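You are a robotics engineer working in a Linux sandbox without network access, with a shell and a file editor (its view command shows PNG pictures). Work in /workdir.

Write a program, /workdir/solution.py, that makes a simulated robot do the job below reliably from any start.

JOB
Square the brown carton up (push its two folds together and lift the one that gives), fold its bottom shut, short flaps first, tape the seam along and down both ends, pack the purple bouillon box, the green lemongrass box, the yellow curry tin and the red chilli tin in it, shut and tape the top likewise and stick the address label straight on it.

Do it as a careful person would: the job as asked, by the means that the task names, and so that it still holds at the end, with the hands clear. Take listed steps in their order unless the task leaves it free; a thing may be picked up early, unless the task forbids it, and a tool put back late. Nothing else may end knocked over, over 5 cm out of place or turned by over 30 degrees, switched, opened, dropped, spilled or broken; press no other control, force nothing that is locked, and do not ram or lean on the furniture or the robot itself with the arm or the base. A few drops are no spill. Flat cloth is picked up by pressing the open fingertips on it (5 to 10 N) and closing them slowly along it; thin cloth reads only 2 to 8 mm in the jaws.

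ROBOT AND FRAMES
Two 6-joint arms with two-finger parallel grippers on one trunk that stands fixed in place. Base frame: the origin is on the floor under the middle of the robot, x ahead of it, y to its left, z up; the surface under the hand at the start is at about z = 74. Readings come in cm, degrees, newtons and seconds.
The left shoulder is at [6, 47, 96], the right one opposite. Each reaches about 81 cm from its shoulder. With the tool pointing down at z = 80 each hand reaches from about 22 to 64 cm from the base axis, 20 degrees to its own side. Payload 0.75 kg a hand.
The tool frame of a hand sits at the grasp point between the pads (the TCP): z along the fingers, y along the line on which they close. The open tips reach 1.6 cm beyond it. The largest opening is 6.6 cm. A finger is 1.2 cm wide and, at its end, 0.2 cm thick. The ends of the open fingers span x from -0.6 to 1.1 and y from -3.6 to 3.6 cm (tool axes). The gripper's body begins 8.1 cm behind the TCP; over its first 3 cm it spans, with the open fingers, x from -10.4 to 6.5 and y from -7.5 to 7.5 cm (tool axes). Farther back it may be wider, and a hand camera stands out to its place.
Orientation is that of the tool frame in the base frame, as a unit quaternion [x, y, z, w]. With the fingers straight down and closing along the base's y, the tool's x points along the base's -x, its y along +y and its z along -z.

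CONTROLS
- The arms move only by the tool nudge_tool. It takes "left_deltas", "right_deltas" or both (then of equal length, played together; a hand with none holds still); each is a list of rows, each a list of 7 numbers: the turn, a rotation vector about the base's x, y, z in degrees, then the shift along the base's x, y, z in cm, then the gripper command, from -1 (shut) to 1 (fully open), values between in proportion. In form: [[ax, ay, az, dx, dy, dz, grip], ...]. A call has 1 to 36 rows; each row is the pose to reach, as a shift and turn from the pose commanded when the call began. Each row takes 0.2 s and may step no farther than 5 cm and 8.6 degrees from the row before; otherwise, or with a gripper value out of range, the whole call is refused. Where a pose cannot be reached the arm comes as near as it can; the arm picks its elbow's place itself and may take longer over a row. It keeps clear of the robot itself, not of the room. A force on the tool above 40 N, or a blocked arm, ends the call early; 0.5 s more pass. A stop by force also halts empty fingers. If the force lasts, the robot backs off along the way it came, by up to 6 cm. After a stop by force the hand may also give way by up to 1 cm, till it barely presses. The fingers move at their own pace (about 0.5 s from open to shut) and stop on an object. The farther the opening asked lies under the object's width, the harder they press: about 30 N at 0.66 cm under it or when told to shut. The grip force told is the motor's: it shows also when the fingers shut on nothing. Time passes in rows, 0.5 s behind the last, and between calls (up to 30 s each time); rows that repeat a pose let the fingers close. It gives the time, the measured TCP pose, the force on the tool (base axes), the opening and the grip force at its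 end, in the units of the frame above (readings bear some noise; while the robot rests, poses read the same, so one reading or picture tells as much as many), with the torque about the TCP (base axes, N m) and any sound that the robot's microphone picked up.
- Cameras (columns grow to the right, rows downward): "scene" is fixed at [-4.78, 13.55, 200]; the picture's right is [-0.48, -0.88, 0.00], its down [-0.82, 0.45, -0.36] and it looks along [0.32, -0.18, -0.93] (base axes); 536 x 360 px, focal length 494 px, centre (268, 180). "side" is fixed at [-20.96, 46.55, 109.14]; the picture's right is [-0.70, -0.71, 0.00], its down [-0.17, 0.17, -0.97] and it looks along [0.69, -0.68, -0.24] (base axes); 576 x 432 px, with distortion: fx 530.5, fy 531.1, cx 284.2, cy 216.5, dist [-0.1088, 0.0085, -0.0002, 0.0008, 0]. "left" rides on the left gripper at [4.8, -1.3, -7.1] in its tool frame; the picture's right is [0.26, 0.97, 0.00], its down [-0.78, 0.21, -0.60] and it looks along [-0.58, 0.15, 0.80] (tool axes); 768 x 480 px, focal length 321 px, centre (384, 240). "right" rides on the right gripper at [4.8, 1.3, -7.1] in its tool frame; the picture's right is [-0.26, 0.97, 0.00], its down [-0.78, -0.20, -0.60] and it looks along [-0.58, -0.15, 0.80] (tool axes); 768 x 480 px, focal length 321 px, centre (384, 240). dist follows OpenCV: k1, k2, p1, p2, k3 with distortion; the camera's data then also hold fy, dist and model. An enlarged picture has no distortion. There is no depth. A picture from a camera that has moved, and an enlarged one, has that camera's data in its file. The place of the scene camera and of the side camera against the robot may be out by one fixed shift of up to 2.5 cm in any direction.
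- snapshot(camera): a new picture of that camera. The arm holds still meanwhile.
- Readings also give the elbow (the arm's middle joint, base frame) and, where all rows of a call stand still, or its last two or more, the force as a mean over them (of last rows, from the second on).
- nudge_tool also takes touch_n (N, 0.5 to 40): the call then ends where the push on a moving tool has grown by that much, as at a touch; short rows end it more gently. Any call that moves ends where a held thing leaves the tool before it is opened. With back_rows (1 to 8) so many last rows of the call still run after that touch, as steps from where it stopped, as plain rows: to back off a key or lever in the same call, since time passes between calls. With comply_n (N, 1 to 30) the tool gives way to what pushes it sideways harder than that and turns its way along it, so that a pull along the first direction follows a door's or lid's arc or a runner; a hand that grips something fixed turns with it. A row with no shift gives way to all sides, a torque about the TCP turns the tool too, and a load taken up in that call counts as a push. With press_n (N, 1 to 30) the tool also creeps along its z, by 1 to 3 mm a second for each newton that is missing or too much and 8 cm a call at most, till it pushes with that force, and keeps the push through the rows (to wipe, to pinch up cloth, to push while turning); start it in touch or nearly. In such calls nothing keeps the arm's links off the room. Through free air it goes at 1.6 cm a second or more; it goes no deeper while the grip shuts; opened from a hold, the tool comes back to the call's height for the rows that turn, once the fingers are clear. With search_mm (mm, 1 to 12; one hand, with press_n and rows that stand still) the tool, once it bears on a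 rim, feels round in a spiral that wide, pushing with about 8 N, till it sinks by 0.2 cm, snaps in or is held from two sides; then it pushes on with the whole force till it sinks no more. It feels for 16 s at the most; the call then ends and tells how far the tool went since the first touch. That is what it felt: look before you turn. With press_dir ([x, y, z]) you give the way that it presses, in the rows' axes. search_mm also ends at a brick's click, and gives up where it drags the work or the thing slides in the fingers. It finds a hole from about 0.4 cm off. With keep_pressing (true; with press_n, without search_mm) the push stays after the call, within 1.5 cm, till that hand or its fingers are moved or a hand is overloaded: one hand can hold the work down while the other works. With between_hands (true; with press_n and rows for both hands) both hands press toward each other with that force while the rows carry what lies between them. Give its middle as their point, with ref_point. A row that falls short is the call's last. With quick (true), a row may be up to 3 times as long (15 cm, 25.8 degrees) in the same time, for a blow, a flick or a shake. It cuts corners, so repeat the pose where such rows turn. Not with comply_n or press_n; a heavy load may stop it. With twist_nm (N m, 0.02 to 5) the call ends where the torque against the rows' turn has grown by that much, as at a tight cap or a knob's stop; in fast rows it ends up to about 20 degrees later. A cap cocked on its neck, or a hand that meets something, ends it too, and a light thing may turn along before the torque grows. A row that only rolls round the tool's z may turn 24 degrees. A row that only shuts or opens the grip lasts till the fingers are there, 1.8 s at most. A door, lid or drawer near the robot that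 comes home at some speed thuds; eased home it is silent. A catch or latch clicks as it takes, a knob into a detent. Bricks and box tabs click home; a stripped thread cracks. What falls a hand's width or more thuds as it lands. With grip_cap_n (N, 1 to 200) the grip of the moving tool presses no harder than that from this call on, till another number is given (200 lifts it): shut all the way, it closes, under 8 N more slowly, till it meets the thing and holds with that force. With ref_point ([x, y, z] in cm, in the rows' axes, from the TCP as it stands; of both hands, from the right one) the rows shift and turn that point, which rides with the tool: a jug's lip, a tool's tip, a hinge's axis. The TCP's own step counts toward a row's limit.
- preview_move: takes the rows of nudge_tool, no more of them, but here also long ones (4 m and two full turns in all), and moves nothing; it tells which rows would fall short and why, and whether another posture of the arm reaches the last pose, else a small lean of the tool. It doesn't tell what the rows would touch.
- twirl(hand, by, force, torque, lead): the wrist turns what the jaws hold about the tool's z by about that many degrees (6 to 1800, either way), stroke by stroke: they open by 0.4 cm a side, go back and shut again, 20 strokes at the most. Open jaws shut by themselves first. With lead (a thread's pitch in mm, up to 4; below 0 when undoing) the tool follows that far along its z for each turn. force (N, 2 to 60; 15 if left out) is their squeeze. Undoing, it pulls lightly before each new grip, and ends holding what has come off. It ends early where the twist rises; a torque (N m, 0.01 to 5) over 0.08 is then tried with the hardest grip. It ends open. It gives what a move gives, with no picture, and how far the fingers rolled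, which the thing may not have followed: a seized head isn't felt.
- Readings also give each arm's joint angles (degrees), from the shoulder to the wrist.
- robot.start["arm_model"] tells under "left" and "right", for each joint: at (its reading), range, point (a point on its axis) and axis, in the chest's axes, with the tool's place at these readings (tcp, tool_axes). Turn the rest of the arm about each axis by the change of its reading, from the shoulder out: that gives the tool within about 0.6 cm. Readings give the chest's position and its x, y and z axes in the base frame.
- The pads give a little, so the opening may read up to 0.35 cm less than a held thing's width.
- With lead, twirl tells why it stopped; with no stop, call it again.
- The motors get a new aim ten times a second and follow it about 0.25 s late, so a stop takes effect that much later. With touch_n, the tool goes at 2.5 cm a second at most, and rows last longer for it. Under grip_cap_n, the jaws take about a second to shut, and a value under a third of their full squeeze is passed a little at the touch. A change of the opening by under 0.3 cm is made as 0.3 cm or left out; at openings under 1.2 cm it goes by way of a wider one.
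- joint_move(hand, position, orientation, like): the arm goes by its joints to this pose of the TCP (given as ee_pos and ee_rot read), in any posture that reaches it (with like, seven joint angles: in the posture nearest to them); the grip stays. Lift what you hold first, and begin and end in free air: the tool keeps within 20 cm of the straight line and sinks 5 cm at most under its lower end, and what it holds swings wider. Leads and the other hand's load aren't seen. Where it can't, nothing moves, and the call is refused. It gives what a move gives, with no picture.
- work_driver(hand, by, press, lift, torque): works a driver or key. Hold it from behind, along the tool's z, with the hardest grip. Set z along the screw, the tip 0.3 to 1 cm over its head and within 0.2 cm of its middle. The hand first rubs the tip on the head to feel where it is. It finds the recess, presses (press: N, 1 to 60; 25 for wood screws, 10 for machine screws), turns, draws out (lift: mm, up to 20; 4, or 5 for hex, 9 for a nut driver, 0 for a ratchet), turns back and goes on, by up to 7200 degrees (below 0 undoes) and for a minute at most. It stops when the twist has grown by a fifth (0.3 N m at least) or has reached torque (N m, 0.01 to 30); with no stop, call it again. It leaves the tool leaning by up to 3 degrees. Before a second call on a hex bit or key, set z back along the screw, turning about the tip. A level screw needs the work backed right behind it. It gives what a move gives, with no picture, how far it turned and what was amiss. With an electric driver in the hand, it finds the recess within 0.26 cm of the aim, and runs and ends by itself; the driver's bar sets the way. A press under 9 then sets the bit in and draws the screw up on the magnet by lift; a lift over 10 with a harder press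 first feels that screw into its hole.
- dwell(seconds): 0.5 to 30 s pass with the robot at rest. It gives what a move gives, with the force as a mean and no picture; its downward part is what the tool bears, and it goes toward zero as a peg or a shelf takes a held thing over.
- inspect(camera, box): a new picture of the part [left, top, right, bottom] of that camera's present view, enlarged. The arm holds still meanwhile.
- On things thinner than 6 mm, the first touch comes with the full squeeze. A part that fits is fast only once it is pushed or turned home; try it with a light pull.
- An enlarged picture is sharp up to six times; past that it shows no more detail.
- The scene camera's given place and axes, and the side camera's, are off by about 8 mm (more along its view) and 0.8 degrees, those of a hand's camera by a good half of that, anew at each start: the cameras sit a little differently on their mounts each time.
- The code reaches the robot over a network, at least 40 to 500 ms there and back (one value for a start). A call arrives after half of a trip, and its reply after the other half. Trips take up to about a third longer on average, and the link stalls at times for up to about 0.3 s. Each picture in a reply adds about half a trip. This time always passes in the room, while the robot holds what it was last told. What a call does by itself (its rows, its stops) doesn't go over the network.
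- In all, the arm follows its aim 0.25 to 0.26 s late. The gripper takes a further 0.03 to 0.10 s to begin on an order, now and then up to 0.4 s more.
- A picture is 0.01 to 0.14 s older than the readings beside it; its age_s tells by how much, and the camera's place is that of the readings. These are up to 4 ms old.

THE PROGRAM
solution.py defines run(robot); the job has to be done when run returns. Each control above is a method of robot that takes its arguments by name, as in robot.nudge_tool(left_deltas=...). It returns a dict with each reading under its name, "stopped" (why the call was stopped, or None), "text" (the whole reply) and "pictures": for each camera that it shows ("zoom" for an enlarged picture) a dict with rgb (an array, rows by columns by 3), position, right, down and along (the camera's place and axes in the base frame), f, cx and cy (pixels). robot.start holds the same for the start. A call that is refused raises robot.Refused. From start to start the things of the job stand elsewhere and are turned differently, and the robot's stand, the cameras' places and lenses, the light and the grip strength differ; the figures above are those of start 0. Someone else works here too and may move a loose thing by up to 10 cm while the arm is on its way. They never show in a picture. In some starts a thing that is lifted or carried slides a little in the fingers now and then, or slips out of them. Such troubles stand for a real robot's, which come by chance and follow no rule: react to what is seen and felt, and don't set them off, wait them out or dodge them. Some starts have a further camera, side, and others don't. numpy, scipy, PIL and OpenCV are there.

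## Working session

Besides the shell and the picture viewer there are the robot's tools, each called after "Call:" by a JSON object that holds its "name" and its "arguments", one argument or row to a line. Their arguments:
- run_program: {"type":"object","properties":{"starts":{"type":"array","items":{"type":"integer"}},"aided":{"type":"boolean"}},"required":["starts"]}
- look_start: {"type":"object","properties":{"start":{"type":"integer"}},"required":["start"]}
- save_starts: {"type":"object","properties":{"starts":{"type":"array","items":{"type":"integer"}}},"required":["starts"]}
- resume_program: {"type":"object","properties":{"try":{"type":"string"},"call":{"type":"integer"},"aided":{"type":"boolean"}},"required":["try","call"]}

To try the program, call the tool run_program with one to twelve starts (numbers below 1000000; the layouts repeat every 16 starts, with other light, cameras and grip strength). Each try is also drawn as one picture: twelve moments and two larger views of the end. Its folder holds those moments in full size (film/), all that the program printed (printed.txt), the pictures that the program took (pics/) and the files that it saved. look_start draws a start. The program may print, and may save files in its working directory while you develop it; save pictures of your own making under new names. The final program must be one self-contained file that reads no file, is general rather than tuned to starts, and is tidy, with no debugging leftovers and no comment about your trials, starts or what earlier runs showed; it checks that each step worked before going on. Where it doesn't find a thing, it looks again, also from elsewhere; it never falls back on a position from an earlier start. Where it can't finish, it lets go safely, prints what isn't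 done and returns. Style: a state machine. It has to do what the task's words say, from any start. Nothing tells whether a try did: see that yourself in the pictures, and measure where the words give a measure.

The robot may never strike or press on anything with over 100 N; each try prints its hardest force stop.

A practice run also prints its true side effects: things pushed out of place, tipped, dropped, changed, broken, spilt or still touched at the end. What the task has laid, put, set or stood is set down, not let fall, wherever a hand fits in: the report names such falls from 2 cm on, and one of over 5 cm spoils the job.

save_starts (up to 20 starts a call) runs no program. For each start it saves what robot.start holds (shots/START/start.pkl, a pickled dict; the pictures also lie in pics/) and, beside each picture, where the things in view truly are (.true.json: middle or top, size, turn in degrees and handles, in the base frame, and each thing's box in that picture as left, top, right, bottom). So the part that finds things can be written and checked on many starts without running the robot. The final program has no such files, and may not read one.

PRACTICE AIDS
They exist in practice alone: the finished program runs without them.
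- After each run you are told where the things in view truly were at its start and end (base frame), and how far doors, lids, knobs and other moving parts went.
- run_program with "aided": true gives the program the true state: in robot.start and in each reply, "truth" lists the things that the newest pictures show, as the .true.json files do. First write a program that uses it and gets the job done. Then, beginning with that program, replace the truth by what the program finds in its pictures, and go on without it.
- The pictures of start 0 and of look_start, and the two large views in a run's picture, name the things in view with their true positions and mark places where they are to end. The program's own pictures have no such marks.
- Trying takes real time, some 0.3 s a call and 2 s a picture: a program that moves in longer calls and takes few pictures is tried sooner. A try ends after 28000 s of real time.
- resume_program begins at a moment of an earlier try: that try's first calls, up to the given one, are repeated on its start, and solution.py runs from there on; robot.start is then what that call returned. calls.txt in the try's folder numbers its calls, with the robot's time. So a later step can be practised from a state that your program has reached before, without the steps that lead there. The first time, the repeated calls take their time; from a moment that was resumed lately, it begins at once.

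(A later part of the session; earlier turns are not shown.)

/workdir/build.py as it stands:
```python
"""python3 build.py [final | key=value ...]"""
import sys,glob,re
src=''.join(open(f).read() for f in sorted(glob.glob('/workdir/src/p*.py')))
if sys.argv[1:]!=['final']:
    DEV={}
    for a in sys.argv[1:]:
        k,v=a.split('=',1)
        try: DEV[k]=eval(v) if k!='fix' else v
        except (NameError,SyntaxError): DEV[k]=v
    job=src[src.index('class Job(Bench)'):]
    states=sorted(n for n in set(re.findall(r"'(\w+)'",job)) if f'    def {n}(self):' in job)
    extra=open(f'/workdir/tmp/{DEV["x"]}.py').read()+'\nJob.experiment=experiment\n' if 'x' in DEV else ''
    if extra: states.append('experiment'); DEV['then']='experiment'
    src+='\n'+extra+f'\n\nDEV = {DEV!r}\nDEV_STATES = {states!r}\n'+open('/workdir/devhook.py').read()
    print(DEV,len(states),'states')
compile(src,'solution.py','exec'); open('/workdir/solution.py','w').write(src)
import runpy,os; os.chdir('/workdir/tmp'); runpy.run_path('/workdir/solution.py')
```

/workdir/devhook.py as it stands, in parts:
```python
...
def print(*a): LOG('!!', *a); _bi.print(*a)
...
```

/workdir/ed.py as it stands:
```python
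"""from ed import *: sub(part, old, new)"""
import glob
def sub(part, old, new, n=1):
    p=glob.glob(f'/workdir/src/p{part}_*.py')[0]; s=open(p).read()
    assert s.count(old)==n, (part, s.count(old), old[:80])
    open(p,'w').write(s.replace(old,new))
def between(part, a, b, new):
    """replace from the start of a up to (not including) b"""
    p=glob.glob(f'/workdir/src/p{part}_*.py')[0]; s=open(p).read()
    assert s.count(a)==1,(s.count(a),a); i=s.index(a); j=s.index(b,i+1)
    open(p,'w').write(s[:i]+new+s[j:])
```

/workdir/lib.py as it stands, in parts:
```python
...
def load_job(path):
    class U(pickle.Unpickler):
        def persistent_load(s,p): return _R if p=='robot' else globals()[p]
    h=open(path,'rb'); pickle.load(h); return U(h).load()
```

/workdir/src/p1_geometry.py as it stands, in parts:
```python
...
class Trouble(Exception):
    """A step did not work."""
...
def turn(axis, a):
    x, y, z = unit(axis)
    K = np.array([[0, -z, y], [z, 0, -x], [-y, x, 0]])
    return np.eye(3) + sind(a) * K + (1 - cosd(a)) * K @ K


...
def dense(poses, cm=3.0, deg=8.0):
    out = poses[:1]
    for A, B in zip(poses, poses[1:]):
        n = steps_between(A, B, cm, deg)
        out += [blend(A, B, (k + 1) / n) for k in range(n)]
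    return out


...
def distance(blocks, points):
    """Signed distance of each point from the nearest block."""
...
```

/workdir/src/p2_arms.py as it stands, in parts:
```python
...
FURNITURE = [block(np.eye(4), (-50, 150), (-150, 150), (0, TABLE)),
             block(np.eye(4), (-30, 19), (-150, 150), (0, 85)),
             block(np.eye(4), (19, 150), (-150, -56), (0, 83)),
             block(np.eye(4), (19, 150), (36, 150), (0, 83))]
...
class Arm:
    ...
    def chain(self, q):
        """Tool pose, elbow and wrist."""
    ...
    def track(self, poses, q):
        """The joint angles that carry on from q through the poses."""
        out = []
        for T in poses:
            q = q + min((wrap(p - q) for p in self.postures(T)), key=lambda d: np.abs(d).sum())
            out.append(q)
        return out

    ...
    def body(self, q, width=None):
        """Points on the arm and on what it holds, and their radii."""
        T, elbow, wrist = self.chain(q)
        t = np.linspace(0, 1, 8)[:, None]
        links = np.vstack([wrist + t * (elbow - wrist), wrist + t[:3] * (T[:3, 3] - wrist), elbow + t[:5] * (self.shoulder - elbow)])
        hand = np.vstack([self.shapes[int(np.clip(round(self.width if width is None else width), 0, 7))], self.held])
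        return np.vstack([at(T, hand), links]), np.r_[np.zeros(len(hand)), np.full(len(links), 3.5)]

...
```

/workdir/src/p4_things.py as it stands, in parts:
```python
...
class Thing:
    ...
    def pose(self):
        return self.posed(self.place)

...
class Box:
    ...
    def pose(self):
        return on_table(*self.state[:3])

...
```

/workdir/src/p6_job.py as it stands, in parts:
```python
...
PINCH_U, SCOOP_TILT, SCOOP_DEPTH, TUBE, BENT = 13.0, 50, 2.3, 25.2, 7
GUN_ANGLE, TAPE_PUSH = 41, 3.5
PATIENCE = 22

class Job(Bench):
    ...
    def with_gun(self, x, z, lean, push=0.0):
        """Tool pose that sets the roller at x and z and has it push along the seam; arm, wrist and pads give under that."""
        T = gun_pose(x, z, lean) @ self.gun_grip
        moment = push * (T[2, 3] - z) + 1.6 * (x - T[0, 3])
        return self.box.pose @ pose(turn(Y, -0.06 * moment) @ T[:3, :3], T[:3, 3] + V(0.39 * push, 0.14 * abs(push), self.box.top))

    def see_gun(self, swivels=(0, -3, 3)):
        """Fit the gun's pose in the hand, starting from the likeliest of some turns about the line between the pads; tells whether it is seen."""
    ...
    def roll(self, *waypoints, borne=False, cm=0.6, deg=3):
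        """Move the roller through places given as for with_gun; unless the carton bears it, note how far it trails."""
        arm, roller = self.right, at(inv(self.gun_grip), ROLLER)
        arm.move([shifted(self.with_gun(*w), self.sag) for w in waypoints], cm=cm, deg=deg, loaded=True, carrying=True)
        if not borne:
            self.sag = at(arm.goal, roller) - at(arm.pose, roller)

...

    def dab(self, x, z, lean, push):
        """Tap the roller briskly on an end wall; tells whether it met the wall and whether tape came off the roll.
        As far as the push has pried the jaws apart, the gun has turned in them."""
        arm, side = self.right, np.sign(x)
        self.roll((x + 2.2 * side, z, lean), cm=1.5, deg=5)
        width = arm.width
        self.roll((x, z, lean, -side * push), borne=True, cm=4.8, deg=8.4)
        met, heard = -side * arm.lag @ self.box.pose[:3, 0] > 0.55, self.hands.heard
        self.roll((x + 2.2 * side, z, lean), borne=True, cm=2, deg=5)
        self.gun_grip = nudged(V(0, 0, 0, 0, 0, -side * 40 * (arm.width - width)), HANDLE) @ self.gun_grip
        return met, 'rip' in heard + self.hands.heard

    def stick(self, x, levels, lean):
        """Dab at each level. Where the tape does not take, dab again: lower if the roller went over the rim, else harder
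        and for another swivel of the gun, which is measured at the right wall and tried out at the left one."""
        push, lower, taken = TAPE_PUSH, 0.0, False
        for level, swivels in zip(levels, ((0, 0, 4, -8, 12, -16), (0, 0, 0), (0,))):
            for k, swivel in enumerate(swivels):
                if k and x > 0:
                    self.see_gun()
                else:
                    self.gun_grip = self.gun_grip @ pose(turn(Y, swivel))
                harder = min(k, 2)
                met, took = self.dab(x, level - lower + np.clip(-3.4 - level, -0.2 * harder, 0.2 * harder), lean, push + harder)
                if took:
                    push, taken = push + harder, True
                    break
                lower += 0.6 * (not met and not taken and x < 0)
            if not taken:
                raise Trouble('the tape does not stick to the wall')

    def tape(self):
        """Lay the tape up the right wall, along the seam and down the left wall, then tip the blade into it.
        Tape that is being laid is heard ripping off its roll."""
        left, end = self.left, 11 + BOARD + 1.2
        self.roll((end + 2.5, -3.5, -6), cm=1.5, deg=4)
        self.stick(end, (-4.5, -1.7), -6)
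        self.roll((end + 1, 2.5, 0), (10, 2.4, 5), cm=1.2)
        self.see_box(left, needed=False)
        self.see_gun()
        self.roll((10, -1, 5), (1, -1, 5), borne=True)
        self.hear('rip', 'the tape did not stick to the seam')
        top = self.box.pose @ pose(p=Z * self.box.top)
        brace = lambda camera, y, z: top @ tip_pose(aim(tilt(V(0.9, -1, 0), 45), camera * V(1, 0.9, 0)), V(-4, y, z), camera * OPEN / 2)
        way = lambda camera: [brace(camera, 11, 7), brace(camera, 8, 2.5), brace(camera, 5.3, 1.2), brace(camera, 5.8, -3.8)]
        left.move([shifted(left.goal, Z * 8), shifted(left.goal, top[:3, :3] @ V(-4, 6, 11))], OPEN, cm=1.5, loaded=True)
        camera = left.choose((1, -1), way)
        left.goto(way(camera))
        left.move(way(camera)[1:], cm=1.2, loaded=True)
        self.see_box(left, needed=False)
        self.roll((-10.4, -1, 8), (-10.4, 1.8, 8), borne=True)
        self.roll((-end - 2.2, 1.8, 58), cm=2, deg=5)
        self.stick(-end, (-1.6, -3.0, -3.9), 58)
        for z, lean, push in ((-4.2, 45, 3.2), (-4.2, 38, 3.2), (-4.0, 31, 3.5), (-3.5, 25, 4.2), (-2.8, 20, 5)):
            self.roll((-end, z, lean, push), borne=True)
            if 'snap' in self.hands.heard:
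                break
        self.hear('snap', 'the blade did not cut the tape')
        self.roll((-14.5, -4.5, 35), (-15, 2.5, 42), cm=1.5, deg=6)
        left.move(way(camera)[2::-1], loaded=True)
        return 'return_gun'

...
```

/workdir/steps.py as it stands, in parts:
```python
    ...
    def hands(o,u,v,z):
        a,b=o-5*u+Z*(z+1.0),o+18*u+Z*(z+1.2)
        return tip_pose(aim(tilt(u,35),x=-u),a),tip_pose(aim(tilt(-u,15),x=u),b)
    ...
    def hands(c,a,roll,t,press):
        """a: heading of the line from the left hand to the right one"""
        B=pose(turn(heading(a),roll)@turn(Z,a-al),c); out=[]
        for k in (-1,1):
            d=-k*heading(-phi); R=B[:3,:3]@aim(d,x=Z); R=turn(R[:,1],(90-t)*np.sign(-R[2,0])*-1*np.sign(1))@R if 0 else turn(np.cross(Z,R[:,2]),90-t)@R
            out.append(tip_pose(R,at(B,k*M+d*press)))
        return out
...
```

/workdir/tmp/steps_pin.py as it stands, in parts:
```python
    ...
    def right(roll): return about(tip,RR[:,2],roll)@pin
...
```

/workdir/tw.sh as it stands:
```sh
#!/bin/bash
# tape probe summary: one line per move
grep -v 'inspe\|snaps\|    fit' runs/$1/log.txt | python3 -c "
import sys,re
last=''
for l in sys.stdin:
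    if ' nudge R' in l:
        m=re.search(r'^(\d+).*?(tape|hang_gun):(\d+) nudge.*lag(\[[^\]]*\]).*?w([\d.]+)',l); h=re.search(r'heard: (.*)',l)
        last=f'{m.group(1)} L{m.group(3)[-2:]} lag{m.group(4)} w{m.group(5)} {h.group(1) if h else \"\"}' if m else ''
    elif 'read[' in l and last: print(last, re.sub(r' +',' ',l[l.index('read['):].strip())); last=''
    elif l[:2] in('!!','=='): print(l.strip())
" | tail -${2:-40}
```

```bash
cd /workdir && ./tw.sh 120_start51 18; grep -n '^!!\|^==\|STOP\|REFUSED' runs/116_start66/log.txt | sed -n '/stick_label/,$p' | head -12 | cut -c1-330; grep -h REFUSED runs/116_*/log.txt | cut -c1-330 | head -30
```

```text
675 L91 lag[0.2 0.1 1.1] w2.38  read[-14.5 0.1 -2.6] G21.2 true[-14.6 -1.3 -3.1] lean 60 read 58
677 L91 lag[2.3 -0.5 0.9] w2.51  read[-12. 0.4 -2. ] G20.8 true[-12.8 -2.2 -3.3] lean 59 read 60
679 L91 lag[0.3 0.1 0.9] w2.51  read[-14.5 0.1 -2.4] G21.1 true[-15.4 -2.5 -3.8] lean 57 read 58
681 L91 lag[0.1 0.2 1 ] w2.51  read[-14.3 0. -2.7] G20.9 true[-14. -2.6 -2.7] lean 62 read 58
683 L91 lag[3 -0.9 0.9] w2.67  read[-12.4 0.7 -2. ] G20.9 true[-12.8 -3.1 -3. ] lean 61 read 60
685 L91 lag[0.3 0 0.9] w2.67  read[-14.6 0.2 -2.6] G21.1 true[-15.1 -3.6 -3.5] lean 59 read 58
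687 L91 lag[0.1 0.1 1 ] w2.67  read[-14.4 0. -2.9] G21.1 true[-13.6 -3.6 -2.2] lean 65 read 58
689 L91 lag[3.6 -1.2 0.7] w2.86  read[-12.7 1.1 -2.1] G21.1 true[-12.5 -4.3 -2.2] lean 65 read 60
691 L91 lag[0.3 0 0.9] w2.81  read[-14.6 0.2 -2.8] G21.5 true[-14.6 -5.2 -2.8] lean 63 read 58
693 L91 lag[0.2 0.1 1 ] w2.81  read[-14.6 0. -3.6] G20.8 true[-13.5 -5.3 -2.1] lean 67 read 58
695 L91 lag[2.8 -0.9 0.8] w2.89  read[-12.7 0.8 -2.9] G20.9 true[-12.1 -5.7 -2.1] lean 67 read 59
697 L91 lag[0.1 0.1 0.9] w2.83  read[-14.3 0.3 -3.3] G20.9 true[-13.9 -6.2 -2.2] lean 66 read 58
699 L93 lag[2.8 -1 0.2] w2.81  read[-13.2 0.7 -2.5] G20.7 true[-12.3 -6.3 -1.5] lean 55 read 47
701 L93 lag[2.8 -1.2 -0.3] w2.81  read[-13.2 1. -2. ] G21.4 true[-12.1 -6.3 -1. ] lean 49 read 40
703 L93 lag[2.7 -1.3 -0.7] w2.81  read[-12.9 1.1 -1.5] G20.8 true[-12. -6.5 -0.6] lean 42 read 33
705 L93 lag[2.8 -1.5 -0.7] w2.81  read[-12.9 1.2 -1.1] G20.4 true[-12. -6.5 -0.4] lean 35 read 27
707 L93 lag[2.7 -1.5 -0.5] w2.83  read[-12.6 1.5 -0.7] G20.4 true[-12. -6.5 -0. ] lean 29 read 22
!! tape the blade did not cut the tape
939:== stick_label at call 696 t 1105 cpu 42
958:711 stick_label:2002 joint_move REFUSED it found no way there; nothing moved
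960:713 stick_label:2002 joint_move REFUSED it found no way there; nothing moved
961:714 stick_label:2002 joint_move REFUSED it found no way there; nothing moved
967:!! stick_label: the arm found no way
973:== stick_label at call 722 t 1144 cpu 44
1000:!! stick_label: did not find the address label
1003:== stick_label at call 741 t 1165 cpu 45
1030:!! stick_label: did not find the address label
1033:== stick_label at call 760 t 1186 cpu 46
1060:!! stick_label: did not find the address label
1063:== stick_label at call 779 t 1206 cpu 47
828 stick_label:2002 joint_move REFUSED it found no way there; nothing moved
829 stick_label:2002 joint_move REFUSED it found no way there; nothing moved
150 square:1482 joint_move REFUSED it found no way there; nothing moved
726 stick_label:2002 joint_move REFUSED it found no way there; nothing moved
732 stick_label:2002 joint_move REFUSED it found no way there; nothing moved
128 square:1482 joint_move REFUSED it found no way there; nothing moved
711 stick_label:2002 joint_move REFUSED it found no way there; nothing moved
713 stick_label:2002 joint_move REFUSED it found no way there; nothing moved
714 stick_label:2002 joint_move REFUSED it found no way there; nothing moved
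404 take:1156<pack:1929 joint_move REFUSED it found no way there; nothing moved
406 take:1156<pack:1929 joint_move REFUSED it found no way there; nothing moved
408 take:1156<pack:1929 joint_move REFUSED it found no way there; nothing moved
583 pack:1938 joint_move REFUSED it found no way there; nothing moved
878 stick_label:2002 joint_move REFUSED it found no way there; nothing moved
880 stick_label:2002 joint_move REFUSED it found no way there; nothing moved
172 square:1482 joint_move REFUSED it found no way there; nothing moved
602 pack:1938 joint_move REFUSED it found no way there; nothing moved
513 pack:1938 joint_move REFUSED it found no way there; nothing moved
551 pack:1938 joint_move REFUSED it found no way there; nothing moved
740 stick_label:2002 joint_move REFUSED it found no way there; nothing moved
673 stick_label:2002 joint_move REFUSED it found no way there; nothing moved
675 stick_label:2002 joint_move REFUSED it found no way there; nothing moved
```

```bash
cd /workdir && ./tw.sh 120_start51 60 | head -32
```

```text
== hang_gun at call 615 t 0 cpu 0
== tape at call 619 t 1203 cpu 1
622 L74 lag[0.2 0.2 0.8] w2.19  read[15.1 -0.3 -3.6] G21.1 true[14.8 -0. -3.5] lean -5 read -7
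624 L75 lag[0.3 -0 0.7] w2.19  read[14.3 0. -4.4] G21.2 true[13.9 0.2 -4.2] lean -5 read -7
626 L75 lag[-0.3 1.5 0.6] w2.19  read[12.1 -0.2 -4.2] G21.1 true[12.2 0.2 -4.3] lean -5 read -8
628 L75 lag[0.2 0.3 0.8] w2.19  read[14.7 -0.1 -4.5] G21.0 true[14.6 0.1 -4.5] lean -5 read -7
632 L75 lag[0.2 0.2 0.9] w2.19  read[14.8 -0.1 -4.4] G21.3 true[14.3 0.4 -4.1] lean -5 read -7
634 L75 lag[-0.5 1.6 0.7] w2.27 rip read[11.1 0.1 -3.8] G21.4 true[12. 0.6 -4. ] lean -4 read -10
636 L75 lag[0.3 0.2 0.8] w2.19  read[14.4 -0. -4.1] G20.4 true[14. 0.5 -4. ] lean -5 read -7
638 L75 lag[0.3 0.3 0.8] w2.19  read[14.6 -0. -1.6] G21.3 true[14. 0.4 -1.4] lean -5 read -7
640 L75 lag[-0.5 1.6 0.6] w2.27 rip read[11.2 0.2 -1.2] G20.9 true[12. 0.5 -1.6] lean -4 read -9
642 L75 lag[0.2 0.1 1 ] w2.19  read[14.4 0.1 -1.8] G20.9 true[14. 0.6 -1.8] lean -5 read -7
644 L76 lag[0.3 0.1 0.6] w2.19  read[9.7 0.1 2.6] G20.5 true[9.2 0.7 2.4] lean 6 read 4
650 L79 lag[-0.1 0.4 -1.4] w2.19 rip, rip, rip, rip read[1.9 1. 1. ] G21.0 true[0.8 0.4 0.9] lean 5 read 5
659 L89 lag[0.3 0.3 -0 ] w2.19 rip, rip, rip, rip read[-10.3 0.2 2.4] G21.1 true[-10.5 -0.6 2.3] lean 10 read 7
661 L90 lag[0.3 0.1 1.3] w2.19  read[-14.5 0.2 1.2] G20.5 true[-14.8 -0.7 0.7] lean 59 read 58
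663 L91 lag[0.2 0.2 1 ] w2.19  read[-14.2 -0.2 -0.8] G21.0 true[-14.6 -0.9 -1.4] lean 59 read 59
665 L91 lag[1.3 -0.2 1 ] w2.27  read[-11.5 0.4 -0.7] G21.3 true[-12.9 -0.4 -2.6] lean 56 read 60
667 L91 lag[0.3 0 1 ] w2.27  read[-14.6 0.3 -1.2] G21.3 true[-16.1 -0.4 -3. ] lean 55 read 58
669 L91 lag[0.1 0.1 1.1] w2.27  read[-14.5 0.2 -1.6] G20.9 true[-15.1 -0.4 -2.7] lean 57 read 58
671 L91 lag[1.7 -0.5 1.1] w2.38 rip read[-11.7 0.6 -1. ] G20.8 true[-12.7 -0.8 -2.6] lean 57 read 60
673 L91 lag[0.3 -0 1 ] w2.38  read[-14.6 0.2 -1.2] G21.3 true[-15.8 -1.1 -2.9] lean 55 read 58
675 L91 lag[0.2 0.1 1.1] w2.38  read[-14.5 0.1 -2.6] G21.2 true[-14.6 -1.3 -3.1] lean 60 read 58
677 L91 lag[2.3 -0.5 0.9] w2.51  read[-12. 0.4 -2. ] G20.8 true[-12.8 -2.2 -3.3] lean 59 read 60
679 L91 lag[0.3 0.1 0.9] w2.51  read[-14.5 0.1 -2.4] G21.1 true[-15.4 -2.5 -3.8] lean 57 read 58
681 L91 lag[0.1 0.2 1 ] w2.51  read[-14.3 0. -2.7] G20.9 true[-14. -2.6 -2.7] lean 62 read 58
683 L91 lag[3 -0.9 0.9] w2.67  read[-12.4 0.7 -2. ] G20.9 true[-12.8 -3.1 -3. ] lean 61 read 60
685 L91 lag[0.3 0 0.9] w2.67  read[-14.6 0.2 -2.6] G21.1 true[-15.1 -3.6 -3.5] lean 59 read 58
687 L91 lag[0.1 0.1 1 ] w2.67  read[-14.4 0. -2.9] G21.1 true[-13.6 -3.6 -2.2] lean 65 read 58
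689 L91 lag[3.6 -1.2 0.7] w2.86  read[-12.7 1.1 -2.1] G21.1 true[-12.5 -4.3 -2.2] lean 65 read 60
691 L91 lag[0.3 0 0.9] w2.81  read[-14.6 0.2 -2.8] G21.5 true[-14.6 -5.2 -2.8] lean 63 read 58
693 L91 lag[0.2 0.1 1 ] w2.81  read[-14.6 0. -3.6] G20.8 true[-13.5 -5.3 -2.1] lean 67 read 58
```

```bash
cd /workdir && python3 - <<'EOF'
from ed import *
between(6,"    def dab(self, x, z, lean, push):","    def tape(self):",'''    def dab(self, x, z, lean, push):
        """Tap the roller briskly on an end wall; tells whether it met the wall and whether tape came off the roll."""
        side = np.sign(x)
        self.roll((x + 2.2 * side, z, lean), cm=1.5, deg=5)
        self.roll((x, z, lean, -side * push), borne=True, cm=4.8, deg=8.4)
        met, heard = -side * self.right.lag @ self.box.pose[:3, 0] > 0.55, self.hands.heard
        self.roll((x + 2.2 * side, z, lean), borne=True, cm=2, deg=5)
        return met, 'rip' in heard + self.hands.heard

    def stick(self, x, levels, lean, pushes):
        """Dab at two levels. Where the tape does not take, dab again: lower if the roller went over the rim, else harder
        and for another swivel of the gun, which is measured at the right wall and tried out at the left one."""
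        misses, lower, taken = 0, 0.0, False
        for level, swivels in zip(levels, ((0, 0, 0, 4, -8, 12), (0, 0))):
            for k, swivel in enumerate(swivels):
                if k and x > 0:
                    self.see_gun()
                else:
                    self.gun_grip = self.gun_grip @ pose(turn(Y, swivel))
                z = level - lower + np.clip(-3.4 - level, -0.1 * k, 0.2 * k)
                met, took = self.dab(x, z, lean, pushes[min(misses, len(pushes) - 1)])
                taken |= took
                if took:
                    break
                if met or taken or x > 0:
                    misses += 1
                else:
                    lower += 0.6
            if not taken:
                raise Trouble('the tape does not stick to the wall')

''')
sub(6,"self.stick(end, (-4.5, -1.7), -6)","self.stick(end, (-4.5, -1.7), -6, (3.5, 4.5, 5.5, 6))")
sub(6,'''        self.stick(-end, (-1.6, -3.0, -3.9), 58)
        for z, lean, push in ((-4.2, 45, 3.2), (-4.2, 38, 3.2), (-4.0, 31, 3.5), (-3.5, 25, 4.2), (-2.8, 20, 5)):
            self.roll((-end, z, lean, push), borne=True)''','''        width = self.right.width
        self.stick(-end, (-1.6, -3.2), 58, (3.7, 4.4, 4.8))
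        droop = np.clip(8 * (self.right.width - width), 0, 1.8)
        for z, lean, push in ((-4.2, 45, 3.2), (-4.2, 38, 3.2), (-4.1, 31, 3.5), (-3.7, 25, 4.2), (-3.2, 20, 5)):
            self.roll((-end, z + droop, lean, push), borne=True)''')
sub(6,"GUN_ANGLE, TAPE_PUSH = 41, 3.5\nPATIENCE = 22","GUN_ANGLE, PATIENCE = 41, 22")
sub(6,'''        Tape that is being laid is heard ripping off its roll."""''','''        Tape that is being laid is heard ripping off its roll. As far as the dabs pry the jaws apart, the gun droops in them."""''')
EOF
python3 build.py stop=stick_label troubles=0 "probe=('tape',)" src=105_start51 call=615 state=hang_gun "fix=job.box.known={0,1,2,3};job.box.flaps[:]=90" shots=0
```

```text
{'stop': 'stick_label', 'troubles': 0, 'probe': ('tape',), 'src': '105_start51', 'call': 615, 'state': 'hang_gun', 'fix': 'job.box.known={0,1,2,3};job.box.flaps[:]=90', 'shots': 0} 19 states
```

Call:
{"name": "resume_program", "arguments": {
  "try": "105_start51",
  "call": 615,
  "aided": true
}}

```text
start 51: the program ran to its end; ended at 1316 s after 81 calls; force stops 0; side effects: kit carton front top is still touched; kit gun is still touched; picture: runs/121_start51/film.png
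truly, at the start (base frame, cm): brown carton middle [37.2, -6.6, 74.2], turned -88.0 degrees; purple bouillon box middle [46.4, 21.8, 75.6], turned 165.0 degrees; brown carton inside top [32.7, -6.7, 81.8], turned -88.0 degrees; green lemongrass box middle [31.7, 21.8, 75.7], turned -159.0 degrees; yellow curry tin middle [35.4, 10.9, 75.9], turned 41.0 degrees; red chilli tin middle [56.0, -1.8, 75.8], turned 156.0 degrees; address label middle [58.0, 18.8, 81.5], turned -80.0 degrees; blue toothpick holder middle [26.2, 38.5, 76.9], turned -90.0 degrees; black pepper shaker middle [33.4, 41.5, 76.8], turned -90.0 degrees; brown carton left bottom flap middle [28.6, -3.3, 74.8], turned to 0.0 degrees (shut 90.0, open 0.0); brown carton front bottom flap middle [28.3, -6.8, 74.2], turned to 0.0 degrees (shut 90.0, open 0.0); brown carton back bottom flap middle [28.8, -21.8, 75.1], turned to 0.0 degrees (shut 90.0, open 0.0); label feeder middle [60.5, 19.2, 77.7], turned -80.0 degrees; brown carton left wall middle [37.1, -3.0, 74.8], turned to 2.0 degrees (shut 90.0, open 0.0); brown carton back wall middle [37.7, -21.5, 75.1], turned to 178.0 degrees (shut 90.0, open 0.0); small sherry glass middle [26.2, 45.5, 76.8], turned -90.0 degrees
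truly, at the end (base frame, cm): brown carton middle [48.0, -9.3, 79.2], turned -42.0 degrees; address label middle [58.0, 18.8, 81.5], turned -80.0 degrees; brown carton front top flap middle [45.4, -12.1, 84.3], turned to 90.3 degrees (shut 90.0, open 0.0); brown carton left top flap middle [37.7, -10.2, 83.9], turned to 90.7 degrees (shut 90.0, open 0.0); red tape gun middle [33.5, -6.7, 98.5], turned -61.0 degrees; brown carton left wall middle [34.8, -7.7, 79.2], turned to 87.5 degrees (shut 90.0, open 0.0); brown carton front bottom flap middle [45.4, -12.1, 74.2], turned to 90.0 degrees (shut 90.0, open 0.0); brown carton left bottom flap middle [37.7, -10.2, 74.5], turned to 89.7 degrees (shut 90.0, open 0.0); brown carton back top flap middle [40.7, -18.3, 84.3], turned to 90.2 degrees (shut 90.0, open 0.0); brown carton right top flap middle [48.5, -20.3, 83.7], turned to 92.9 degrees (shut 90.0, open 0.0); label feeder middle [60.5, 19.2, 77.7], turned -80.0 degrees; leaflet middle [73.8, -19.8, 87.3], turned -97.0 degrees
truly, parts that move: brown carton left bottom flap turns from 90 (shut) to 0 (open) degrees: 0 at the start, 0 to 89.7 on the way, 89.7 at the end; brown carton front bottom flap turns from 90 (shut) to 0 (open) degrees: 0 at the start, 0 to 90 on the way, 90 at the end; brown carton back bottom flap turns from 90 (shut) to 0 (open) degrees: 0 at the start, 0 to 90 on the way, 90 at the end; brown carton left wall turns from 90 (shut) to 0 (open) degrees: 2 at the start, 2 to 87.5 on the way, 87.5 at the end; brown carton back wall turns from 90 (shut) to 0 (open) degrees: 178 at the start, 92.5 to 178 on the way, 92.5 at the end; brown carton left top flap turns from 90 (shut) to 0 (open) degrees: 90.7 at the start, 90.7 to 90.7 on the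 way, 90.7 at the end; brown carton front top flap turns from 90 (shut) to 0 (open) degrees: 90.4 at the start, 90.3 to 90.4 on the way, 90.3 at the end; brown carton back top flap turns from 90 (shut) to 0 (open) degrees: 90.4 at the start, 90.2 to 90.4 on the way, 90.2 at the end
tape the blade did not cut the tape
```

```bash
cd /workdir && ./tw.sh 121_start51 18; grep coverage runs/121_start51/log.txt; sed -n 939,972p runs/116_start66/log.txt | cut -c1-200
```

```text
663 L91 lag[0.2 0.2 1.1] w2.19  read[-14.1 -0.2 -0.8] G21.8 true[-14.6 -1.3 -1.5] lean 59 read 58
665 L91 lag[1.3 -0.2 1.1] w2.27  read[-11.4 0.5 -0.6] G21.3 true[-12.8 -0.5 -2.4] lean 57 read 60
667 L91 lag[0.4 0 1 ] w2.27  read[-14.6 0.3 -1.1] G20.7 true[-16. -0.6 -2.9] lean 55 read 59
669 L91 lag[0.4 0 0.9] w2.27  read[-14.6 0.3 -1.1] G20.9 true[-16. -0.6 -2.9] lean 55 read 58
671 L91 lag[1.2 -0.3 1.2] w2.35 rip read[-11. 0.4 -1.1] G20.6 true[-12.8 -0.9 -3.3] lean 54 read 60
673 L91 lag[0.5 -0.1 1 ] w2.35  read[-14.6 0.1 -1.3] G20.4 true[-16.4 -1.2 -3.5] lean 53 read 59
675 L91 lag[0.4 0.1 1 ] w2.32  read[-14.3 -0.2 -2.7] G21.1 true[-16.1 -1.4 -4.9] lean 54 read 59
677 L91 lag[1.1 0.1 1 ] w2.38  read[-10.7 0.3 -2.4] G20.7 true[-12.9 -1.4 -4.9] lean 54 read 60
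679 L91 lag[0.4 0.1 0.9] w2.38  read[-14.5 0.1 -2.7] G21.1 true[-16.6 -1.6 -5.1] lean 52 read 59
681 L91 lag[0.4 0.1 0.9] w2.38  read[-14.4 0.1 -2.8] G21.1 true[-16.4 -1.7 -5.1] lean 53 read 59
683 L91 lag[0.9 -0.1 0.9] w2.40  read[-10.5 0.4 -2.4] G20.6 true[-12.9 -1.8 -5.1] lean 53 read 60
685 L91 lag[0.4 0.1 0.8] w2.40  read[-14.5 0.2 -2.9] G21.1 true[-16.9 -1.9 -5.5] lean 51 read 59
687 L94 lag[0.2 0.1 0.8] w2.40  read[-10.1 0.5 -1.4] G21.3 true[-12.9 -1.6 -3.5] lean 41 read 48
689 L94 lag[0.3 0 0.6] w2.40  read[-10.1 0.6 -1.3] G21.3 true[-13.1 -1.5 -3.1] lean 34 read 41
691 L94 lag[0.6 -0 0.6] w2.40  read[-10.1 0.4 -1.3] G20.9 true[-13.4 -1.8 -2.6] lean 27 read 35
693 L94 lag[0.9 -0.1 0.5] w2.40  read[-10. 0.5 -0.9] G20.8 true[-13.3 -1.7 -1.9] lean 22 read 29
695 L94 lag[1 -0.4 0.4] w2.40  read[-9.8 0.7 -0.4] G21.4 true[-13.2 -1.2 -1.2] lean 17 read 24
!! tape the blade did not cut the tape
== stick_label at call 696 t 1105 cpu 42
697 1105s see_box:1086<stick_label:1984 inspe scene
    fit 697_143 card share 0.84 n 159 x[42.7 -14. -44.3 92.1 90. 90. 90. 90. 90. 89.9 90. 90. ] sd 0.04
      truth front[47.4 -8. 79.2] yaw -44.0 tilt 90 
698 1105s views:1049<stick_label:1985 snaps scene
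699 1105s confirm:1063<stick_label:1985 inspe scene
    fit 699_144 paper share 1.00 n 94 x[55.6 8. 5.3] sd 0.04 | label [55.1, 8.5, 81.5] -84.0 t0
700 1108s stick_label:1988 nudge L1 tip[33.5 69.8 105.3] lag[0.1 0.1 -0.1] a0 F[-0 2 -2] w3.50
701 1110s stick_label:1989 joint L0 tip[54.4 47.3 97.8] q[12 4 111 -51 37 -65]
702 1112s stick_label:1989 joint L0 tip[44.6 7.3 83.7] q[65 42 93 -83 59 -142]
703 1112s sight:1079<stick_label:1990 snaps left
    fit 703_145 paper share 1.00 n 62 x[55.2 8.1 5.6] sd 0.11 | label [55.1, 8.5, 81.5] -84.0 t0 | feeder [57.6, 8.7, 77.7] -84.0 t0
704 1114s stick_label:1991 nudge L3 tip[47 7.3 81.6] lag[0 -0.1 -0.1] a1 F[-4 6 4] w3.50
705 1116s stick_label:1993 nudge L5 tip[50.8 7.7 81.4] lag[0 -0.1 0.1] a1 F[-5 6 4] w3.50
706 1118s stick_label:1994 nudge L2 tip[51 7.7 81.9] lag[-0.1 -0 -0.4] a1 F[-8 6 10] w0.18
707 1123s stick_label:1995 nudge L24 tip[41.5 6.6 96.5] lag[0.1 0.1 -0 ] a1 F[1 -0 -5] w0.00
708 1125s stick_label:1999 nudge R1 tip[32.5 -69.4 104.8] lag[0.1 -0.1 -0.1] a0 F[4 -2 2] w0.00
709 1127s stick_label:2000 joint R0 tip[52.3 -19.6 92.7] q[22 32 70 24 72 -27]
710 1130s stick_label:2002 joint L0 tip[38.5 -1 108.5] q[60 11 82 -18 38 -124]
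711 stick_label:2002 joint_move REFUSED it found no way there; nothing moved
712 1133s stick_label:2002 joint L0 tip[46.5 -3.7 110.2] q[50 18 84 39 5 -74]
713 stick_label:2002 joint_move REFUSED it found no way there; nothing moved
714 stick_label:2002 joint_move REFUSED it found no way there; nothing moved
    stick_label:2002 goto:379 travel:372 swing:362 swing:362 swing:360
715 1133s inspe scene
716 1133s snaps left
717 1133s snaps right
      truth front[47.4 -8.  79.2] yaw -44.0 tilt 90 mid[ 42.3 -13.8  79.2] b90 f90 l91 r96
!! stick_label: the arm found no way
718 1136s clear:1270<let_go:1278 nudge R2 tip[52.4 -19.7 92.7] lag[-0 0.1 0.1] a0 F[7 3 2] w2.51
719 1138s clear:1270<let_go:1278 nudge L2 tip[46.5 -3.7 110.3] lag[0 0 -0] a0 F[3 -2 -0] w2.51
720 1140s park:1036<let_go:1278 joint R0 tip[32.7 -69.6 104.8] q[-40 -24 119 -0 51 -2]
721 1142s park:1036<let_go:1278 joint L0 tip[51.5 53 120.2] q[-14 -19 107 36 26 -21]
722 1144s park:1036<let_go:1278 joint L0 tip[33.7 69.8 105.2] q[-39 -24 120 -1 48 1]
```

```bash
cd /workdir && cat lib.py | head -30; cat > tmp/lean.py <<'EOF'
from lib import *
import glob
for f in sorted(glob.glob('runs/116_start*/job_*_tape.pkl')):
    if 'check' in f: continue
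    job=load_job(f)
    if f.split('/')[1] in ('116_start68','116_start78') and float(f.split('_')[-2])>400: continue
    arm=job.right; out=[]
    for lean in (58,65,72):
        path=[job.with_gun(*w) for w in ((1,-1,5),(-10.4,1.8,8),(-14.75,1.8,lean),(-14.75,-3.3,lean),(-12.55,-3.3,lean,4))]
        qs=arm.track(dense([arm.pose]+path),arm.q); q=qs[-1]; T=path[-2]
        out.append(f"{lean}: m{min(map(arm.margin,qs[-12:])):.0f} q{np.round(q).astype(int).tolist()} tcp{np.round(T[:3,3]).astype(int).tolist()}")
    print(f.split('/')[1][-2:], 'T' if job.box.upright else 'B', f"a{np.degrees(np.arccos(job.gun_grip[0,2])):.0f}", ' | '.join(out).replace(', ',' '))
EOF
PYTHONPATH=.:$PYTHONPATH python3 tmp/lean.py
```

```text
"""exec the parts into one namespace: from lib import *"""
import glob,os,sys,pickle,json,time
for _f in sorted(glob.glob('/workdir/src/p*.py')): exec(compile(open(_f).read(),_f,'exec'),globals())
np.set_printoptions(precision=2,suppress=True,linewidth=170)
def load_pic(path):
    p=json.load(open(path.replace('.png','.json'))); p={k:(np.array(v,float) if isinstance(v,list) else v) for k,v in p.items()}
    p['rgb']=cv2.imread(path)[...,::-1].copy(); return p
def drawn(view,solids,colour=None):
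    im=np.ascontiguousarray(view.rgb[...,::-1]); S=view.local(np.array(solids))
    for uv,W in view.outlines(S).values(): cv2.polylines(im,[np.round(uv*8).astype(np.int32)],True,(255,200,0),1,cv2.LINE_AA,3)
    r=colour and view.rim(S)
    if r:
        st=np.maximum(r[4],.9); f,g,h=find_edges(view.tint(colour),view.hidden(colour),r[2],r[3]*st[:,None],5); hit=g&(np.abs(f*st/r[4])<2.5)
        for p,a,b in zip(r[2],hit,h):
            if a or not b: cv2.circle(im,tuple(np.round(p).astype(int).tolist()),2,(0,255,0) if a else (0,0,255),-1)
    return im
class _R:
    start={}; Refused=KeyError
def load_job(path):
    class U(pickle.Unpickler):
        def persistent_load(s,p): return _R if p=='robot' else globals()[p]
    h=open(path,'rb'); pickle.load(h); return U(h).load()
64 T a38 58: m19 q[91 46 66 -69 87 39] tcp[21 7 94] | 65: m11 q[92 53 60 -72 91 36] tcp[20 8 92] | 72: m2 q[93 60 53 -76 95 33] tcp[19 9 90]
64 B a39 58: m21 q[92 39 64 -69 89 31] tcp[20 7 101] | 65: m16 q[93 45 60 -73 93 29] tcp[19 8 99] | 72: m12 q[94 51 56 -77 96 27] tcp[18 9 97]
65 T a39 58: m22 q[93 44 71 -71 85 42] tcp[19 7 94] | 65: m15 q[95 51 65 -75 90 40] tcp[18 8 92] | 72: m7 q[96 58 60 -78 93 37] tcp[17 9 90]
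65 B a39 58: m28 q[93 38 68 -71 88 33] tcp[19 7 102] | 65: m22 q[94 43 65 -75 91 32] tcp[18 8 100] | 72: m15 q[96 49 62 -79 94 31] tcp[17 9 97]
66 B a39 58: m31 q[92 35 72 -70 86 34] tcp[20 6 101] | 65: m25 q[94 41 70 -74 89 33] tcp[19 7 99] | 72: m19 q[95 46 67 -78 92 32] tcp[18 8 97]
66 T a40 58: m20 q[90 46 67 -71 85 37] tcp[22 8 94] | 65: m12 q[92 53 61 -74 89 35] tcp[21 9 92] | 72: m4 q[93 60 55 -78 93 32] tcp[20 10 90]
67 T a38 58: m23 q[91 44 72 -72 84 42] tcp[21 7 94] | 65: m16 q[93 51 67 -75 89 40] tcp[20 8 92] | 72: m8 q[94 57 62 -79 93 37] tcp[19 8 90]
67 B a38 58: m30 q[94 36 72 -72 90 37] tcp[18 5 102] | 65: m24 q[96 42 69 -76 93 36] tcp[17 6 100] | 72: m18 q[97 47 67 -79 97 35] tcp[16 7 97]
67 T a39 58: m19 q[92 47 67 -72 86 40] tcp[20 8 94] | 65: m12 q[93 53 61 -75 90 37] tcp[19 9 92] | 72: m3 q[94 60 55 -79 94 34] tcp[18 10 90]
68 B a39 58: m30 q[94 36 71 -71 88 35] tcp[19 6 102] | 65: m24 q[95 41 68 -75 91 34] tcp[17 7 100] | 72: m18 q[96 47 65 -79 95 33] tcp[17 8 98]
69 B a46 58: m40 q[96 26 89 -75 81 44] tcp[17 3 102] | 65: m34 q[98 32 86 -79 85 44] tcp[16 4 100] | 72: m28 q[99 38 84 -82 89 43] tcp[15 5 98]
69 T a38 58: m17 q[91 48 63 -69 89 40] tcp[21 8 94] | 65: m9 q[92 55 57 -73 93 37] tcp[20 9 92] | 72: m-1 q[93 62 50 -77 97 33] tcp[19 9 90]
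70 B a40 58: m31 q[95 35 74 -72 88 34] tcp[17 6 101] | 65: m25 q[97 40 71 -76 91 33] tcp[16 7 99] | 72: m18 q[98 46 68 -79 94 32] tcp[16 7 97]
70 T a41 58: m21 q[92 45 70 -73 86 45] tcp[20 8 95] | 65: m13 q[94 51 64 -76 90 43] tcp[19 9 93] | 72: m6 q[95 58 58 -80 94 40] tcp[18 9 91]
71 B a38 58: m30 q[94 35 71 -70 89 35] tcp[18 6 102] | 65: m25 q[96 41 68 -74 92 34] tcp[17 7 100] | 72: m18 q[97 46 65 -78 95 32] tcp[16 8 98]
76 B a35 58: m19 q[94 40 63 -71 95 35] tcp[18 6 102] | 65: m15 q[95 46 59 -75 98 33] tcp[17 7 100] | 72: m11 q[96 52 56 -79 101 31] tcp[16 8 98]
76 T a40 58: m16 q[92 49 62 -71 88 40] tcp[20 9 94] | 65: m8 q[93 56 56 -75 92 36] tcp[19 10 92] | 72: m-3 q[94 63 49 -79 96 32] tcp[18 11 90]
77 B a42 58: m38 q[94 29 82 -70 81 39] tcp[18 5 101] | 65: m32 q[96 34 80 -74 84 39] tcp[17 6 99] | 72: m26 q[97 40 77 -77 88 38] tcp[16 6 97]
78 B a38 58: m31 q[92 34 72 -69 87 36] tcp[20 5 102] | 65: m25 q[94 40 69 -73 91 35] tcp[18 6 100] | 72: m19 q[95 46 67 -77 94 33] tcp[18 7 98]
79 B a38 58: m30 q[93 35 71 -70 88 36] tcp[19 6 102] | 65: m24 q[95 41 68 -74 92 35] tcp[18 7 100] | 72: m18 q[96 47 66 -78 95 34] tcp[17 7 97]
79 T a38 58: m27 q[93 40 79 -71 83 46] tcp[19 5 94] | 65: m20 q[95 46 75 -75 87 44] tcp[18 6 92] | 72: m13 q[96 53 70 -78 91 42] tcp[17 7 90]
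```

```bash
cd /workdir && cat > tmp/lean.py <<'EOF'
from lib import *
import glob
for f in sorted(glob.glob('runs/116_start*/job_*_tape.pkl')):
    if 'check' in f: continue
    job=load_job(f)
    if not job.box.upright: continue
    arm=job.right; out=[]
    for lean in (58,66):
        path=[job.with_gun(*w) for w in ((1,-1,5),(-10.4,1.8,8),(-14.75,1.8,lean),(-14.75,-3.3,lean))]
        q=arm.track(dense([arm.pose]+path),arm.q)[-1]; P,r=arm.body(q,2); 
        out.append(f"{lean}: room {(distance(FURNITURE,P)-r).min():.1f} low {P[r==0][:,2].min():.1f} minx {P[:,0].min():.1f} wrist {arm.chain(q)[2]}")
    print(f.split('/')[1][-2:], ' | '.join(out))
EOF
PYTHONPATH=.:$PYTHONPATH python3 tmp/lean.py | head -5; python3 - <<'EOF'
from ed import *
sub(6,"self.roll((-end - 2.2, 1.8, 58), cm=2, deg=5)","self.roll((-end - 2.2, 1.8, 66), cm=2, deg=5)")
sub(6,"self.stick(-end, (-1.6, -3.2), 58, (3.7, 4.4, 4.8))","self.stick(-end, (-1.6, -3.2), 66, (3.7, 4.4, 4.8))")
sub(6,"droop = np.clip(8 * (self.right.width - width), 0, 1.8)","droop = np.clip(4 * (self.right.width - width), 0, 0.8)")
sub(6,"((-4.2, 45, 3.2), (-4.2, 38, 3.2), (-4.1, 31, 3.5), (-3.7, 25, 4.2), (-3.2, 20, 5))","((-4.3, 45, 3.2), (-4.3, 38, 3.2), (-4.4, 31, 3.5), (-4.6, 25, 4.2), (-4.8, 20, 5))")
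EOF
python3 build.py stop=stick_label troubles=0 "probe=('tape',)" src=105_start51 call=615 state=hang_gun "fix=job.box.known={0,1,2,3};job.box.flaps[:]=90" shots=0
```

```text
64 58: room 4.6 low 80.5 minx -0.3 wrist [  2.77   8.71 101.62] | 66: room 1.3 low 80.6 minx -1.9 wrist [ 1.02 10.56 97.36]
65 58: room 4.2 low 80.6 minx -2.7 wrist [  0.29   7.21 101.45] | 66: room 1.3 low 80.7 minx -4.3 wrist [-1.58  8.9  97.09]
66 58: room 4.5 low 80.6 minx 0.1 wrist [  3.11   8.44 101.33] | 66: room 1.2 low 80.7 minx -1.4 wrist [ 1.35 10.22 97.04]
67 58: room 4.3 low 80.6 minx -0.9 wrist [  2.07   7.   101.07] | 66: room 1.0 low 80.7 minx -2.5 wrist [ 0.24  8.65 96.68]
67 58: room 4.5 low 80.6 minx -1.3 wrist [  1.61   8.41 101.17] | 66: room 1.1 low 80.7 minx -2.9 wrist [-0.18 10.12 96.79]
{'stop': 'stick_label', 'troubles': 0, 'probe': ('tape',), 'src': '105_start51', 'call': 615, 'state': 'hang_gun', 'fix': 'job.box.known={0,1,2,3};job.box.flaps[:]=90', 'shots': 0} 19 states
```

Call:
{"name": "resume_program", "arguments": {
  "try": "105_start51",
  "call": 615,
  "aided": true
}}

```text
start 51: the program ran to its end; ended at 1316 s after 83 calls; force stops 0; side effects: kit carton front top is still touched; kit gun is still touched; picture: runs/122_start51/film.png
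truly, at the start (base frame, cm): brown carton middle [37.2, -6.6, 74.2], turned -88.0 degrees; purple bouillon box middle [46.4, 21.8, 75.6], turned 165.0 degrees; brown carton inside top [32.7, -6.7, 81.8], turned -88.0 degrees; green lemongrass box middle [31.7, 21.8, 75.7], turned -159.0 degrees; yellow curry tin middle [35.4, 10.9, 75.9], turned 41.0 degrees; red chilli tin middle [56.0, -1.8, 75.8], turned 156.0 degrees; address label middle [58.0, 18.8, 81.5], turned -80.0 degrees; blue toothpick holder middle [26.2, 38.5, 76.9], turned -90.0 degrees; black pepper shaker middle [33.4, 41.5, 76.8], turned -90.0 degrees; brown carton left bottom flap middle [28.6, -3.3, 74.8], turned to 0.0 degrees (shut 90.0, open 0.0); brown carton front bottom flap middle [28.3, -6.8, 74.2], turned to 0.0 degrees (shut 90.0, open 0.0); brown carton back bottom flap middle [28.8, -21.8, 75.1], turned to 0.0 degrees (shut 90.0, open 0.0); label feeder middle [60.5, 19.2, 77.7], turned -80.0 degrees; brown carton left wall middle [37.1, -3.0, 74.8], turned to 2.0 degrees (shut 90.0, open 0.0); brown carton back wall middle [37.7, -21.5, 75.1], turned to 178.0 degrees (shut 90.0, open 0.0); small sherry glass middle [26.2, 45.5, 76.8], turned -90.0 degrees
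truly, at the end (base frame, cm): brown carton middle [48.1, -9.2, 79.2], turned -41.0 degrees; address label middle [58.0, 18.8, 81.5], turned -80.0 degrees; brown carton front top flap middle [45.6, -12.1, 84.3], turned to 90.4 degrees (shut 90.0, open 0.0); brown carton left top flap middle [37.8, -10.3, 83.8], turned to 91.3 degrees (shut 90.0, open 0.0); red tape gun middle [21.7, 1.3, 90.9], turned -67.0 degrees; brown carton left wall middle [34.8, -8.0, 79.2], turned to 87.5 degrees (shut 90.0, open 0.0); brown carton front bottom flap middle [45.6, -12.1, 74.2], turned to 90.0 degrees (shut 90.0, open 0.0); brown carton left bottom flap middle [37.8, -10.3, 74.5], turned to 89.7 degrees (shut 90.0, open 0.0); brown carton back top flap middle [41.1, -18.4, 84.3], turned to 90.3 degrees (shut 90.0, open 0.0); brown carton right top flap middle [48.8, -20.2, 83.7], turned to 92.9 degrees (shut 90.0, open 0.0); label feeder middle [60.5, 19.2, 77.7], turned -80.0 degrees; leaflet middle [73.8, -19.8, 87.3], turned -97.0 degrees; blue toothpick holder middle [26.2, 38.5, 76.9], turned -90.0 degrees; black pepper shaker middle [33.4, 41.5, 76.8], turned -90.0 degrees; small sherry glass middle [26.2, 45.5, 76.8], turned -90.0 degrees
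truly, parts that move: brown carton left bottom flap turns from 90 (shut) to 0 (open) degrees: 0 at the start, 0 to 89.7 on the way, 89.7 at the end; brown carton front bottom flap turns from 90 (shut) to 0 (open) degrees: 0 at the start, 0 to 90 on the way, 90 at the end; brown carton back bottom flap turns from 90 (shut) to 0 (open) degrees: 0 at the start, 0 to 90 on the way, 90 at the end; brown carton left wall turns from 90 (shut) to 0 (open) degrees: 2 at the start, 2 to 87.5 on the way, 87.5 at the end; brown carton back wall turns from 90 (shut) to 0 (open) degrees: 178 at the start, 92.5 to 178 on the way, 92.5 at the end; brown carton left top flap turns from 90 (shut) to 0 (open) degrees: 90.7 at the start, 90.7 to 91.4 on the way, 91.3 at the end; brown carton front top flap turns from 90 (shut) to 0 (open) degrees: 90.4 at the start, 90.3 to 90.4 on the way, 90.4 at the end; brown carton back top flap turns from 90 (shut) to 0 (open) degrees: 90.4 at the start, 90.3 to 90.4 on the way, 90.3 at the end
tape the tape does not stick to the wall
```

```bash
cd /workdir && ./tw.sh 122_start51 18; grep coverage runs/122_start51/log.txt
```

```text
665 L91 lag[1.2 -0.2 0.9] w2.24  read[-11.7 0.6 -0.7] G21.0 true[-12.8 -2.5 -2. ] lean 66 read 68
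667 L91 lag[0.4 0 1 ] w2.24  read[-14.8 0.2 -1.1] G20.6 true[-16.1 -2.7 -2.5] lean 64 read 67
669 L91 lag[0.4 0 1 ] w2.24  read[-14.8 0.2 -1.2] G20.4 true[-16. -2.7 -2.5] lean 65 read 67
671 L91 lag[1 -0.3 0.9] w2.30  read[-11. 0.6 -0.7] G20.7 true[-12.7 -2.8 -2.6] lean 64 read 68
673 L91 lag[0.5 -0.1 0.9] w2.30  read[-14.6 0.1 -1.2] G20.9 true[-16.5 -3.3 -3.1] lean 62 read 67
675 L91 lag[0.4 -0.1 0.8] w2.30  read[-14.6 0.1 -1.2] G21.8 true[-16.4 -3.1 -3.1] lean 62 read 67
677 L91 lag[1.1 0 0.8] w2.38  read[-10.4 0.3 -0.7] G20.9 true[-12.8 -3.8 -3.3] lean 61 read 68
679 L91 lag[0.4 0.1 0.9] w2.38  read[-14.3 -0.1 -1.4] G20.9 true[-16.7 -4.1 -3.9] lean 59 read 66
681 L91 lag[0.2 0.2 0.9] w2.38 snap read[-14.2 -0.1 -1.5] G20.9 true[-16.8 -5.5 -3.7] lean 60 read 66
683 L91 lag[0.3 0.2 0.9] w2.38  read[-10. 0.5 -0.6] G21.1 true[-12.8 -4.9 -3.1] lean 62 read 69
685 L91 lag[0.3 0.1 0.9] w2.38  read[-14.5 0.1 -1.3] G21.1 true[-17.3 -5.5 -3.6] lean 60 read 67
687 L91 lag[0.1 0.2 1 ] w2.38  read[-14.3 -0.3 -2.2] G21.4 true[-16.7 -3.1 -4.8] lean 59 read 67
689 L91 lag[0.5 0.2 0.9] w2.40  read[-10.3 0.7 -1.3] G21.0 true[-12.6 -2.6 -4.1] lean 61 read 69
691 L91 lag[0.4 0.1 0.9] w2.40  read[-14.8 0.3 -2. ] G20.7 true[-17.2 -3. -4.8] lean 59 read 66
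693 L91 lag[0.2 0 0.9] w2.40  read[-14.6 0.5 -2.7] G21.1 true[-18.1 -6.6 -4.9] lean 59 read 67
695 L91 lag[-0.2 0.3 1 ] w2.40  read[-9.4 0.3 -1.9] G20.7 true[-12.9 -6.7 -4.2] lean 62 read 70
697 L91 lag[0.2 0 0.8] w2.40  read[-14.5 0.1 -2.8] G20.8 true[-17.8 -7. -4.9] lean 59 read 67
!! tape the tape does not stick to the wall
```

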